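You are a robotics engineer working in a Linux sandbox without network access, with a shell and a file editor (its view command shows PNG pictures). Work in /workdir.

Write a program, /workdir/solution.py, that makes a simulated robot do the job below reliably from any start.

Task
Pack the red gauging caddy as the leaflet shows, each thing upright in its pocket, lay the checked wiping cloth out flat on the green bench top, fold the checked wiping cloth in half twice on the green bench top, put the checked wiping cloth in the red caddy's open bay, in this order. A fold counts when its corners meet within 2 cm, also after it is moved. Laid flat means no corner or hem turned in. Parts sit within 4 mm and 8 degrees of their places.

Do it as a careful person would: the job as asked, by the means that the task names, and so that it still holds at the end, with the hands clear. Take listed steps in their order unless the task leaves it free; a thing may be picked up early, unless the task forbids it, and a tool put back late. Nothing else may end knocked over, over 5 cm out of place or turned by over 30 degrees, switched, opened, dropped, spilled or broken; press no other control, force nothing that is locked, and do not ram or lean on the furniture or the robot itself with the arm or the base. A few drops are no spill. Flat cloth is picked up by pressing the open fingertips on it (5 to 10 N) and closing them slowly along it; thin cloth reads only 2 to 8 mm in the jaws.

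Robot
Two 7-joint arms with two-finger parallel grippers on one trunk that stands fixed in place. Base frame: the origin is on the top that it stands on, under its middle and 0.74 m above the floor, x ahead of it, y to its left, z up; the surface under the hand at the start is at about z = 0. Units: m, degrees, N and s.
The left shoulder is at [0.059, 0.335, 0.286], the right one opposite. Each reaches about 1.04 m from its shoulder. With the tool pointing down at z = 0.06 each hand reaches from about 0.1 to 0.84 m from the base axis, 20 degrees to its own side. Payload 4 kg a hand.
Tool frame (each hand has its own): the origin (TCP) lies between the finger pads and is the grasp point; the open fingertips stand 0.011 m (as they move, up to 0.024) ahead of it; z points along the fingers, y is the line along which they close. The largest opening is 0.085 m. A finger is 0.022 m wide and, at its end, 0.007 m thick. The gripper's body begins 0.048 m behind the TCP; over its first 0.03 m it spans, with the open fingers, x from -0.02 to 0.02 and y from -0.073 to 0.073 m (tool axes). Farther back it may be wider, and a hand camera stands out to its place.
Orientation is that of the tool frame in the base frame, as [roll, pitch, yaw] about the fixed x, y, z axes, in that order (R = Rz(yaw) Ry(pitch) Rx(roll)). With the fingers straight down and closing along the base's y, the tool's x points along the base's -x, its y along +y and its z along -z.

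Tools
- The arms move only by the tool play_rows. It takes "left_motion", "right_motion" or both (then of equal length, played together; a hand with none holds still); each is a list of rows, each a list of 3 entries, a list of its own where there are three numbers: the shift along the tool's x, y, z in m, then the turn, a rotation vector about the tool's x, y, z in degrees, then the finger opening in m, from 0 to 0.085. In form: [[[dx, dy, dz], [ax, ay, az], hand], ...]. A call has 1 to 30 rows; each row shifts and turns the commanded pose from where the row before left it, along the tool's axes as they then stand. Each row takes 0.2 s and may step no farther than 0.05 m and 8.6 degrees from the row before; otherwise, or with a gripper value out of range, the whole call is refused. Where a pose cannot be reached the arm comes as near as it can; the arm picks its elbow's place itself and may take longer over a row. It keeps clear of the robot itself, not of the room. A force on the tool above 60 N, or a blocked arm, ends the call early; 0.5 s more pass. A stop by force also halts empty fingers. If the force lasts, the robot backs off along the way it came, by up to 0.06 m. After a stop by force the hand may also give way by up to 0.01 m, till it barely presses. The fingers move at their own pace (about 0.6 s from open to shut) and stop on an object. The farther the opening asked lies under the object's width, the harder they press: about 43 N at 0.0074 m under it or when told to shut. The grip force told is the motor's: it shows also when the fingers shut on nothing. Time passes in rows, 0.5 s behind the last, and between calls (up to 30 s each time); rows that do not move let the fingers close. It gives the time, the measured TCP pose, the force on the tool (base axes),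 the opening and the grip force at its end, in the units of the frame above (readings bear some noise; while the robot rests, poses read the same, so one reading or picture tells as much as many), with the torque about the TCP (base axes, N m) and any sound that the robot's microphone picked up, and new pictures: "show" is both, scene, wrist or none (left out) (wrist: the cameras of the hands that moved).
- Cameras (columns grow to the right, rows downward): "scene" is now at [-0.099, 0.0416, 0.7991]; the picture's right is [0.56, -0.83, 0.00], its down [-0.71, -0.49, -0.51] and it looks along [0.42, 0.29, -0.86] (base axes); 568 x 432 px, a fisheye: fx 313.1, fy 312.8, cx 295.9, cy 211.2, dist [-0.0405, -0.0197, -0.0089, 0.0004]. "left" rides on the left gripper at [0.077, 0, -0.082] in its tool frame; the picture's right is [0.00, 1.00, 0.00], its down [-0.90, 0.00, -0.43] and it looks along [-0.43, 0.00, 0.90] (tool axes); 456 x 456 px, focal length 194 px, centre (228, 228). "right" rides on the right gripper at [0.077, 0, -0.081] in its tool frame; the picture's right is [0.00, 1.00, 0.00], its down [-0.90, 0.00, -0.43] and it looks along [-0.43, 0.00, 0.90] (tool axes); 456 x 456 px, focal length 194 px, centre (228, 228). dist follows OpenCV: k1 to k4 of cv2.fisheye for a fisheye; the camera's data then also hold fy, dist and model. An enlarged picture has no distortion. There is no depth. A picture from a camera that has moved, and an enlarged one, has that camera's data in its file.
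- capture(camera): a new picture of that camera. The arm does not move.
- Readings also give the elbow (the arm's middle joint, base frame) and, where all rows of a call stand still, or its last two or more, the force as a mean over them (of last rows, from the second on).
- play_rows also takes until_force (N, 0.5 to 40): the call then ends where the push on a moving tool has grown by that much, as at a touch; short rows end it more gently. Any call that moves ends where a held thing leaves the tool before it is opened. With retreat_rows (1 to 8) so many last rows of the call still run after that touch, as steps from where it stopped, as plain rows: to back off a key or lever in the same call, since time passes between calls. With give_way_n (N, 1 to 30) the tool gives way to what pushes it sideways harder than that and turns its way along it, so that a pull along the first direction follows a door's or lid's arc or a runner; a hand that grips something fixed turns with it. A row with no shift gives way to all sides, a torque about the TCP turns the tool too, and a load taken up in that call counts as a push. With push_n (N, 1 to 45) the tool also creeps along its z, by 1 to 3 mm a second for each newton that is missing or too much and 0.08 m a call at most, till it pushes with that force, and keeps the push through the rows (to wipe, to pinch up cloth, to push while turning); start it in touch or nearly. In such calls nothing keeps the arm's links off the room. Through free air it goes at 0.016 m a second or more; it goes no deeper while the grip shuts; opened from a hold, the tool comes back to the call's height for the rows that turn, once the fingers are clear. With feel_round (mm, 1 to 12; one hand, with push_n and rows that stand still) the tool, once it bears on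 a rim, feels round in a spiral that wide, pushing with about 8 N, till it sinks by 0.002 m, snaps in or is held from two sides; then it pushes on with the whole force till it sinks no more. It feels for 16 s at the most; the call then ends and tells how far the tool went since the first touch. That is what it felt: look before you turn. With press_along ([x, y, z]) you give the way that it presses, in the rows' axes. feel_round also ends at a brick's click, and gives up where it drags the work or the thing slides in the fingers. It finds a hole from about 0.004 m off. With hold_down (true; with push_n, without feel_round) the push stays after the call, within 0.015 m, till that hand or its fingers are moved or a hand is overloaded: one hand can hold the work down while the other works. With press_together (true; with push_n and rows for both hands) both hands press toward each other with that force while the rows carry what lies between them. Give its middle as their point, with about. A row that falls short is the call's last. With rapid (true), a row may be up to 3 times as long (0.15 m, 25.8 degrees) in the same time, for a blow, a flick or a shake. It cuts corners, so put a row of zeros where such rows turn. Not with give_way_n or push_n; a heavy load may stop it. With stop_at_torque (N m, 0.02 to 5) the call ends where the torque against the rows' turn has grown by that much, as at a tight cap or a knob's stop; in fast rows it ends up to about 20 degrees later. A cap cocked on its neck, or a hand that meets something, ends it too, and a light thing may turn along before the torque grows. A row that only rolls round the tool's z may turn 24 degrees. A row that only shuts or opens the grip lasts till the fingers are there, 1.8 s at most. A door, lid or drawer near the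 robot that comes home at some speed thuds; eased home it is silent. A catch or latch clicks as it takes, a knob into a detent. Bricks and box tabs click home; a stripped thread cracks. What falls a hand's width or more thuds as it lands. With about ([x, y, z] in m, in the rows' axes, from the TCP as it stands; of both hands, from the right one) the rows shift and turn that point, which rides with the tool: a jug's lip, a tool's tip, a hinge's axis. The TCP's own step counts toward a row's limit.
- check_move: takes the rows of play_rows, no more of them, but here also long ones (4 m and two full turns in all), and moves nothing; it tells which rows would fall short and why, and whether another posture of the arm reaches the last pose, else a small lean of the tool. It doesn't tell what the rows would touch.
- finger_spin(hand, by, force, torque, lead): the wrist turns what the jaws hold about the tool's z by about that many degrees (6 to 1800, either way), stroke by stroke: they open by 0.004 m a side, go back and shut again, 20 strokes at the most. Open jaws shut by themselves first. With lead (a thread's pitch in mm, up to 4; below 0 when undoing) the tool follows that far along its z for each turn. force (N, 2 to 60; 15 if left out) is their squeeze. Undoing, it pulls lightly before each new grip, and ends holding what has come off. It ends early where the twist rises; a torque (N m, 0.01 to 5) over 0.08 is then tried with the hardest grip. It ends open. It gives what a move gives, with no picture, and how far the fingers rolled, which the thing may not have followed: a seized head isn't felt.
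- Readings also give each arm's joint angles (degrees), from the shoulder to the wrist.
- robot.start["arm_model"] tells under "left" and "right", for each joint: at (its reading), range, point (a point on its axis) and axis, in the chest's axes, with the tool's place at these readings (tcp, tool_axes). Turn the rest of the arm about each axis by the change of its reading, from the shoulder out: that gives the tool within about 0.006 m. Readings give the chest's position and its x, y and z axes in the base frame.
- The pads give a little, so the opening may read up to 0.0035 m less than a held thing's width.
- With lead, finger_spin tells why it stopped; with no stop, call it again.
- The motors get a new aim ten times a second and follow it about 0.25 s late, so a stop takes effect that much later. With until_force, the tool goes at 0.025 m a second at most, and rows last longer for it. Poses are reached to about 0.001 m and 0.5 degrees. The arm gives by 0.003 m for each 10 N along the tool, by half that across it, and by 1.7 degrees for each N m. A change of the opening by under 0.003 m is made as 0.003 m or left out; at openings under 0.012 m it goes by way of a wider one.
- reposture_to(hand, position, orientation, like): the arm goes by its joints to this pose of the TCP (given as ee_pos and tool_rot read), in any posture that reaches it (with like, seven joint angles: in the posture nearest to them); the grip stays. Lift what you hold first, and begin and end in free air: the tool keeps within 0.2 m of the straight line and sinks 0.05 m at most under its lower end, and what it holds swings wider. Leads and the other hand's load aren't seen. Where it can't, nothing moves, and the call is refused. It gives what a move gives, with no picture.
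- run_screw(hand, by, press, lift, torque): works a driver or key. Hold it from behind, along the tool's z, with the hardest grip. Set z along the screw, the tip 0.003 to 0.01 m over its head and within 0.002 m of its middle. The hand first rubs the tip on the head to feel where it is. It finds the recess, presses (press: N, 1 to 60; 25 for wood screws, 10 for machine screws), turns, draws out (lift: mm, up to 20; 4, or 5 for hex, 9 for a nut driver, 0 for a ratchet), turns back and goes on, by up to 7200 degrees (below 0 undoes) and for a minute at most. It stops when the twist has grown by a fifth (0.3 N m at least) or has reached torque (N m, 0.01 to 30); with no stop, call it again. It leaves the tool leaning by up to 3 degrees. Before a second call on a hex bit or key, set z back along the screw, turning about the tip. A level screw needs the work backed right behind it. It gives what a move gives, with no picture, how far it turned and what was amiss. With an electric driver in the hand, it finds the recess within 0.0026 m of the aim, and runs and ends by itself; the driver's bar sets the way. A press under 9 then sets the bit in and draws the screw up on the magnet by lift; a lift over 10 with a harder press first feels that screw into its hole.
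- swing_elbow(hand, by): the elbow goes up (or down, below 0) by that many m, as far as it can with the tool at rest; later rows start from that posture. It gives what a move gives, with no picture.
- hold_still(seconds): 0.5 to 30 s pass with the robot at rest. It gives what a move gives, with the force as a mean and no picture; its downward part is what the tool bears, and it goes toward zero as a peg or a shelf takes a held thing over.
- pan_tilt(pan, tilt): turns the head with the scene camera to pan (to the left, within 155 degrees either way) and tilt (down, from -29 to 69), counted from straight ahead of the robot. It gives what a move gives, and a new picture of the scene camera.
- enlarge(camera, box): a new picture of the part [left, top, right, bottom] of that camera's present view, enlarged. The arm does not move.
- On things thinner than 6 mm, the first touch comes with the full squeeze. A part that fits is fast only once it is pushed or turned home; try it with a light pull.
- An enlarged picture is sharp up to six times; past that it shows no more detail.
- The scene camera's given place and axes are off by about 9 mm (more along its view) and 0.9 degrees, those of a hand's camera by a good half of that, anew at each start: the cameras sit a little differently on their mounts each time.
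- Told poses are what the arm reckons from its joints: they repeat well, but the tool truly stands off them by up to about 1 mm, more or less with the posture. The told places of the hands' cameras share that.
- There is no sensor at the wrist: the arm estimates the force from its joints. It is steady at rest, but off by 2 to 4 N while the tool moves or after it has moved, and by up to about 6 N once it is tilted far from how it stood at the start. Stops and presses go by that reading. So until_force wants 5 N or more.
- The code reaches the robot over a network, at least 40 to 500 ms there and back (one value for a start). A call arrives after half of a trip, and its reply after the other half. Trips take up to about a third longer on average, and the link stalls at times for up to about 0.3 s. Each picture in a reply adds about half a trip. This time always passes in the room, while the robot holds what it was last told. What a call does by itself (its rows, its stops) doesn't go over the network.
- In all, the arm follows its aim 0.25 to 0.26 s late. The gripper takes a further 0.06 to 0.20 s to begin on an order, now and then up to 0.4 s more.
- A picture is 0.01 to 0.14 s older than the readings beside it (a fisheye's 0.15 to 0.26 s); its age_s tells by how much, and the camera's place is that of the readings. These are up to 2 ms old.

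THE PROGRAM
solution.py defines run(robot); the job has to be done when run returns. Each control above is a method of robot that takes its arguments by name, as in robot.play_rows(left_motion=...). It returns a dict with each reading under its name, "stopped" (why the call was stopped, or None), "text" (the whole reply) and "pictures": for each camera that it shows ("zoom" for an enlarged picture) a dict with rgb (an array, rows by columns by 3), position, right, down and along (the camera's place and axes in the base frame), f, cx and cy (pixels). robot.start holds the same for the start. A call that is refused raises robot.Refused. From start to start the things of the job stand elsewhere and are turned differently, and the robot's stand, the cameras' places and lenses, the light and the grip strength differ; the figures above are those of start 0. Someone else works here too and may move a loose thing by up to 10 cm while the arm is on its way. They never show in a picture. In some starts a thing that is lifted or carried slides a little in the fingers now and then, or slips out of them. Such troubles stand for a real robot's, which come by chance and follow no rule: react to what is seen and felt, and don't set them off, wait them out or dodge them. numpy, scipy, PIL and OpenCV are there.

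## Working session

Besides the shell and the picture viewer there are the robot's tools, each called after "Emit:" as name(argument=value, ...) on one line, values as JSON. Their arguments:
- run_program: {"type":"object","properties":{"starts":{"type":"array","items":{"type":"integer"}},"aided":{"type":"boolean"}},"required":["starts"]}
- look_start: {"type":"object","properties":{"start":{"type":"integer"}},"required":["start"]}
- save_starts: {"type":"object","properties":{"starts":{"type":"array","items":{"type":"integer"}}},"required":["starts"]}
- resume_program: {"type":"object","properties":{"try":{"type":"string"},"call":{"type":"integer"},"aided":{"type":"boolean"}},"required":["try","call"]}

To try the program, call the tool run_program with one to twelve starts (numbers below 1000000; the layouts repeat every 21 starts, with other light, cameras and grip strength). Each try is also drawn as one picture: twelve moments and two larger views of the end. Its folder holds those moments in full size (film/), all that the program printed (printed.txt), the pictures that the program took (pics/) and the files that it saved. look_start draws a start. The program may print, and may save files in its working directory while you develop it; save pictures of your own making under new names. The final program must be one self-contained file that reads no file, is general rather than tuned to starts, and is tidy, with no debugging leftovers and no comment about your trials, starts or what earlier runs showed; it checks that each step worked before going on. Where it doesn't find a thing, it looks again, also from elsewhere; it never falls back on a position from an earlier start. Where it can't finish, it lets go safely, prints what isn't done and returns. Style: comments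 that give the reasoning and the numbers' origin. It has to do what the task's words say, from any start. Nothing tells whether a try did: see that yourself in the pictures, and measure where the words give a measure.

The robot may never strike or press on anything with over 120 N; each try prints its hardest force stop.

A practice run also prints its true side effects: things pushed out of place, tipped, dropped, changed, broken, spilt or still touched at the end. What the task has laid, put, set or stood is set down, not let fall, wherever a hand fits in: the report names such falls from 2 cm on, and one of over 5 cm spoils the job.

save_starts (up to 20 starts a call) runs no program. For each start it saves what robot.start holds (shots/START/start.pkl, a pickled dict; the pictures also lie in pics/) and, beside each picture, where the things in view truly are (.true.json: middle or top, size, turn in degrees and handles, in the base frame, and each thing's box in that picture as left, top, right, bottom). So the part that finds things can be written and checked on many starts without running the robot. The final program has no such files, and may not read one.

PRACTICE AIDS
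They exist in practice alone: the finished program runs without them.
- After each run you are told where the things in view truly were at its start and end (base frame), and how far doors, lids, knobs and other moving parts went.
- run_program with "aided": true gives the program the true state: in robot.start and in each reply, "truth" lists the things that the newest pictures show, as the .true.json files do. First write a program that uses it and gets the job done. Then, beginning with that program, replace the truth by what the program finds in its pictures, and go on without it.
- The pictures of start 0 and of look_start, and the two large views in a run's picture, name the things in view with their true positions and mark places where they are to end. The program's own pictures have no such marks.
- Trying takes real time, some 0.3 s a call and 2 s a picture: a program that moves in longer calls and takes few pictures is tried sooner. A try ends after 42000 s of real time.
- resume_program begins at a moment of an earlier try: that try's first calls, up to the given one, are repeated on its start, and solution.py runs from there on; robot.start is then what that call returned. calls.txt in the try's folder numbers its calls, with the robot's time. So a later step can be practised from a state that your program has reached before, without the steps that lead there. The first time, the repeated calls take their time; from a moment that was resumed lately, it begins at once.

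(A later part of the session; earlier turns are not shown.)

View /tmp/a.png

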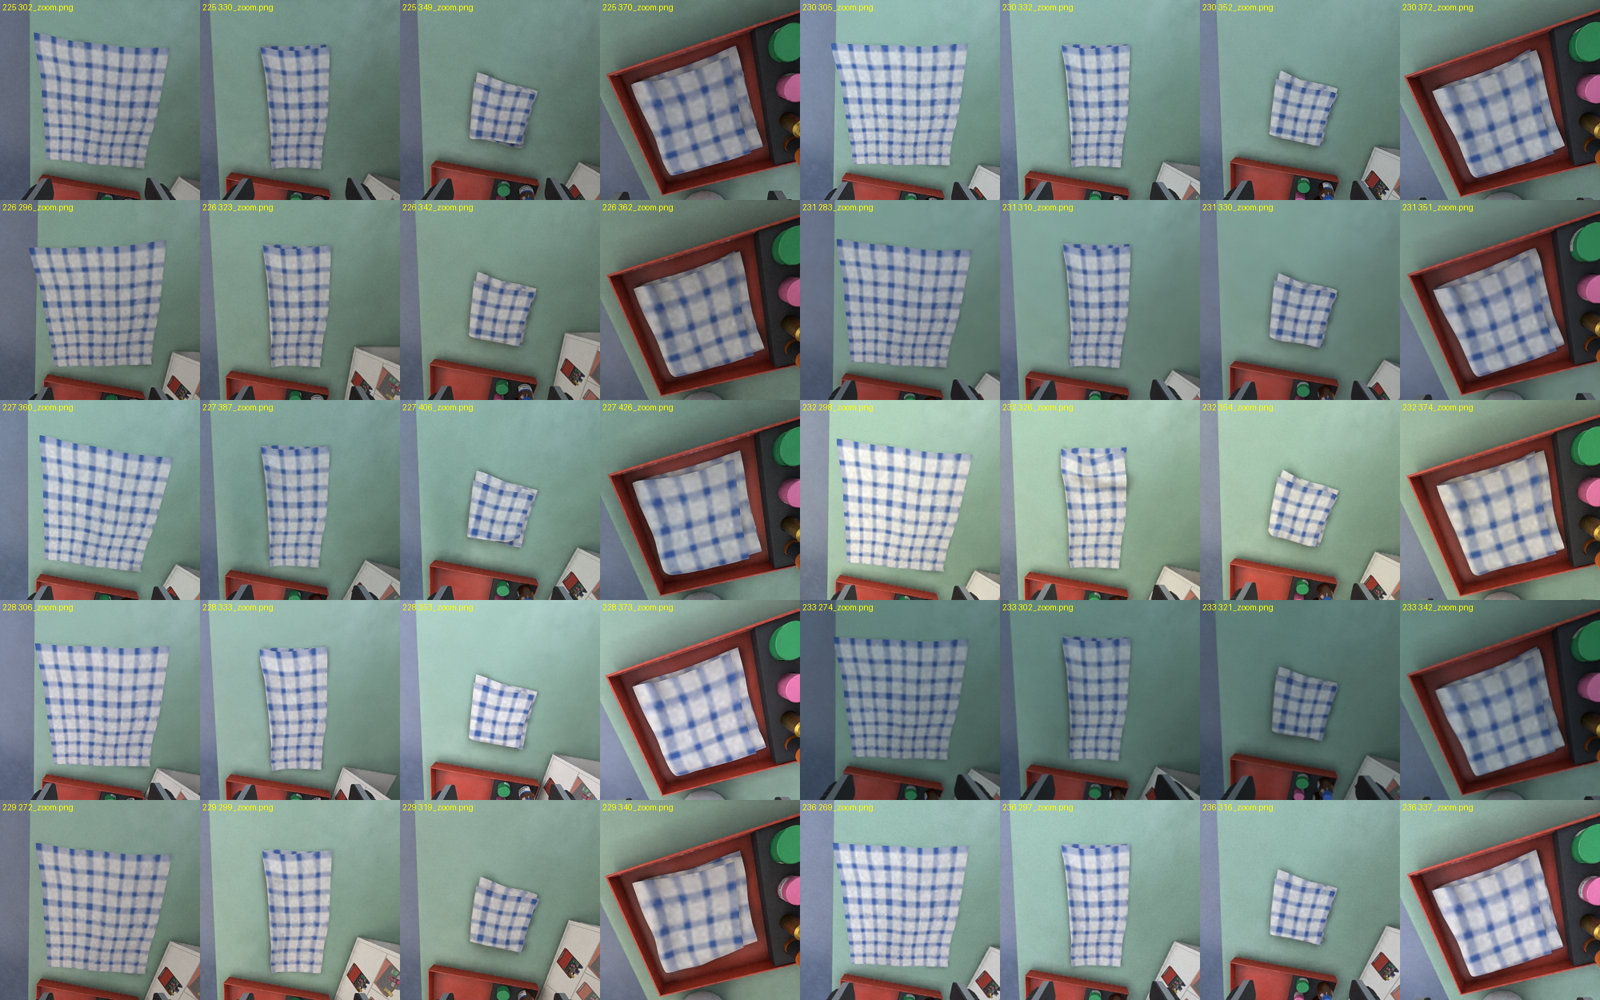

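View /tmp/b.png

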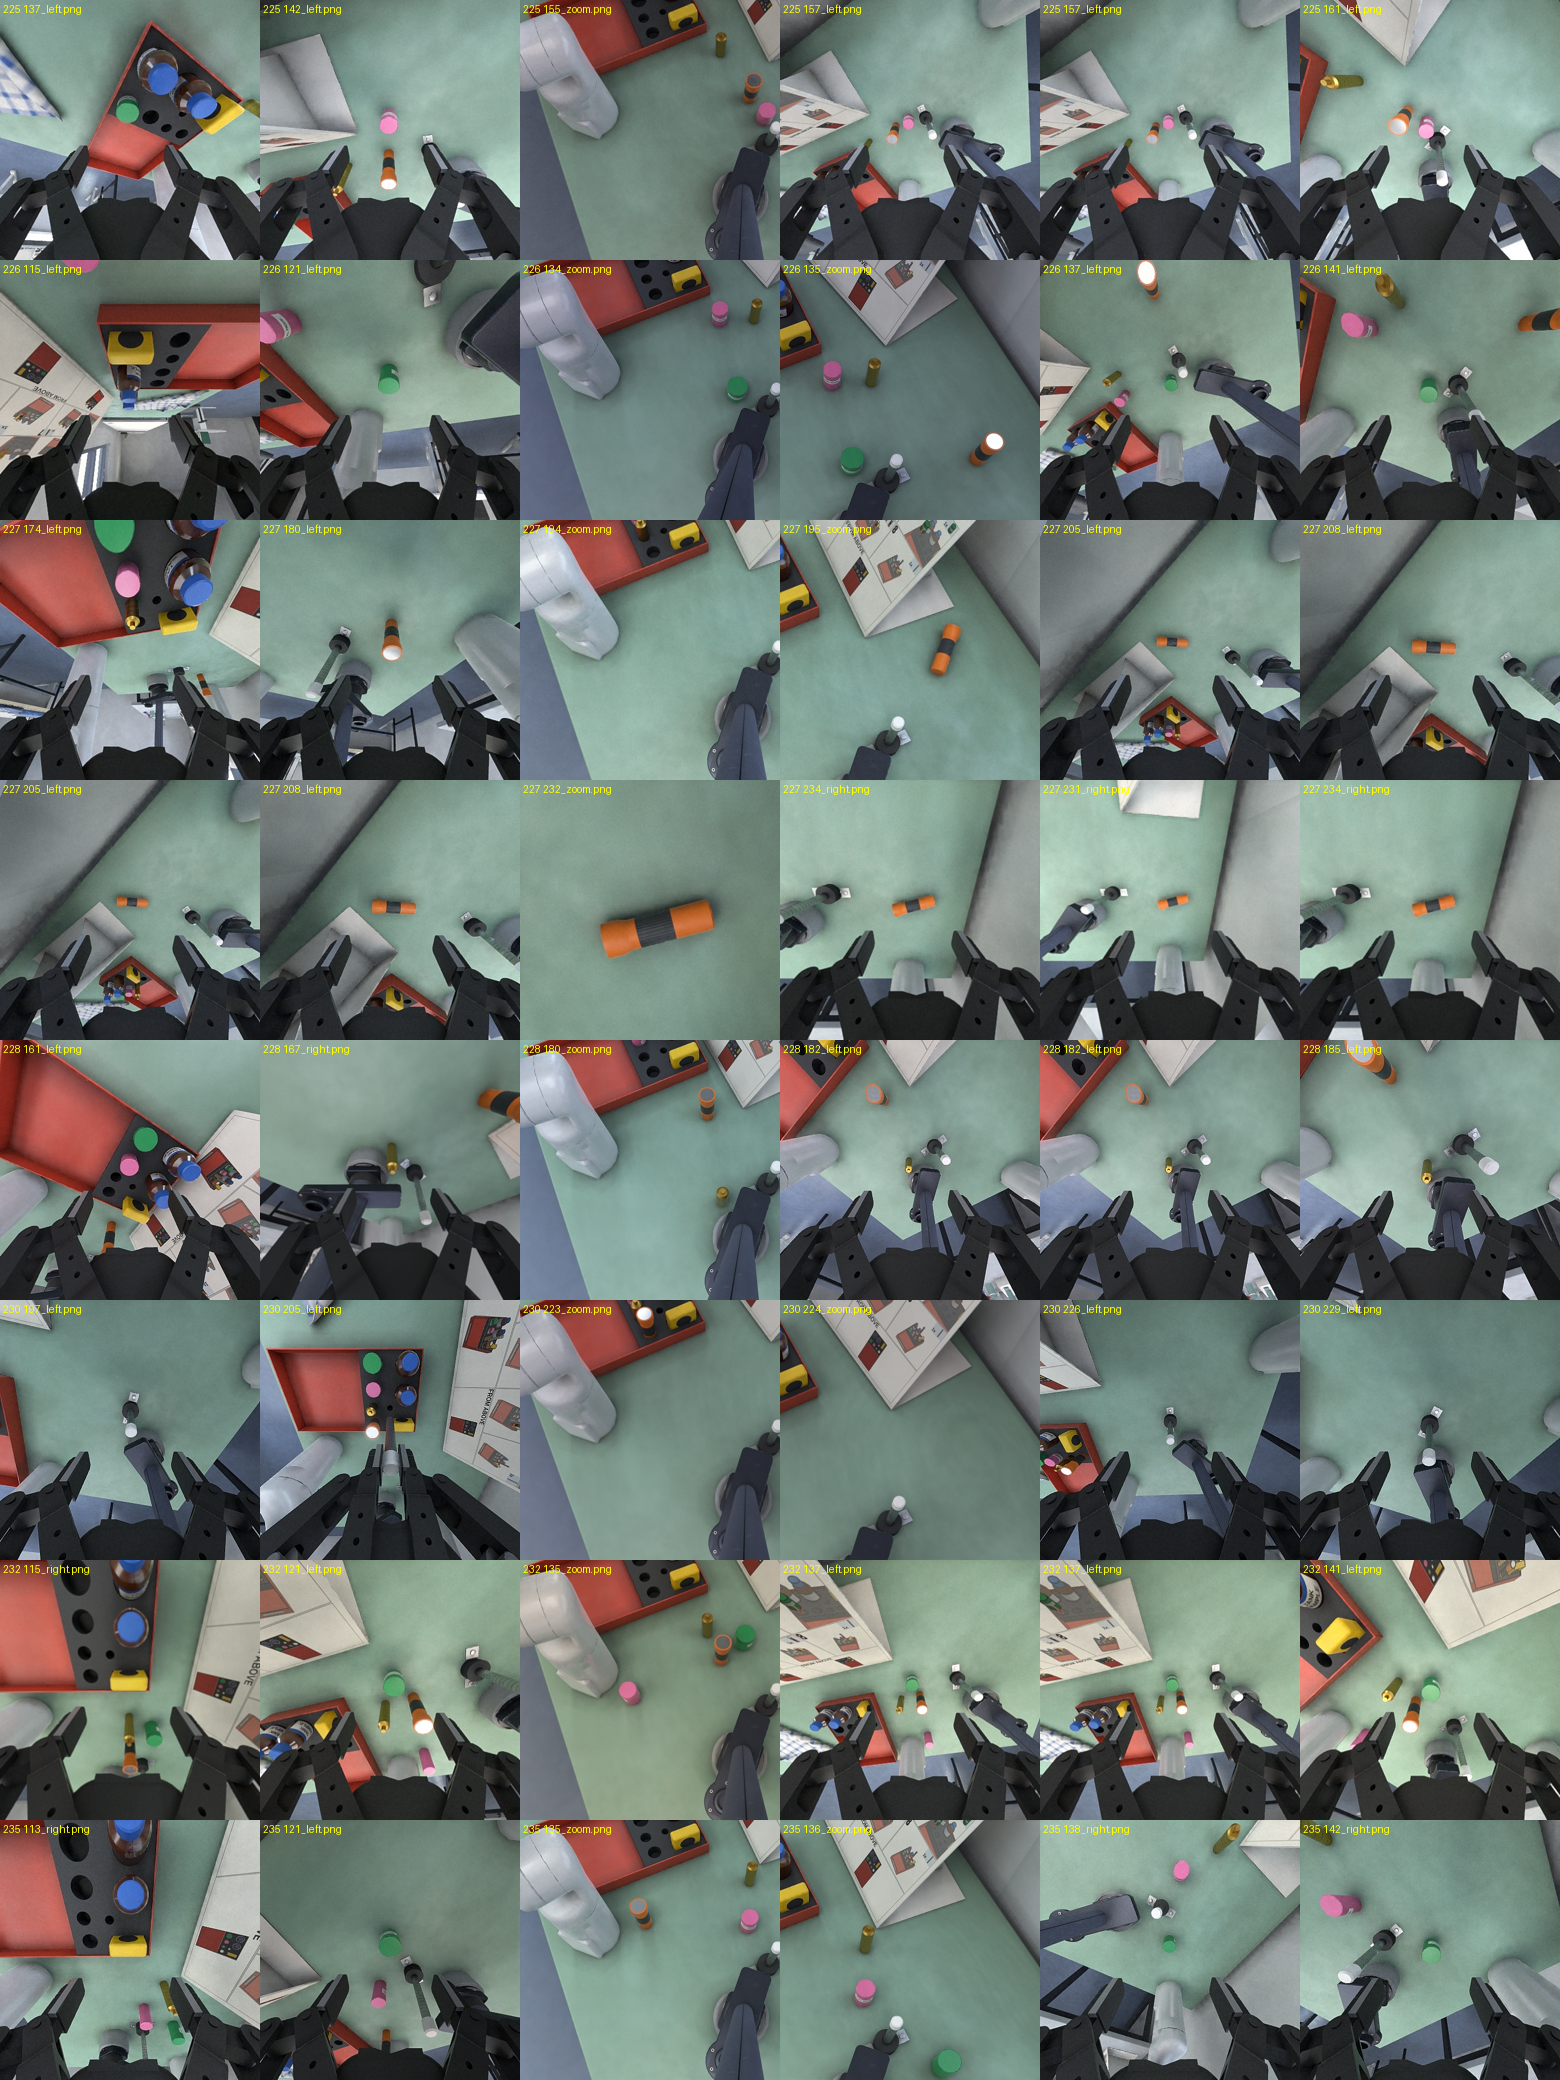

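```bash
cd /workdir && cmp solution.py final_064.py && echo same && python -m py_compile solution.py && wc -l solution.py && grep -nE "open\(|np\.load|pickle|imwrite|truth|\.save\(" solution.py | head
```

```text
same
2500 solution.py
```

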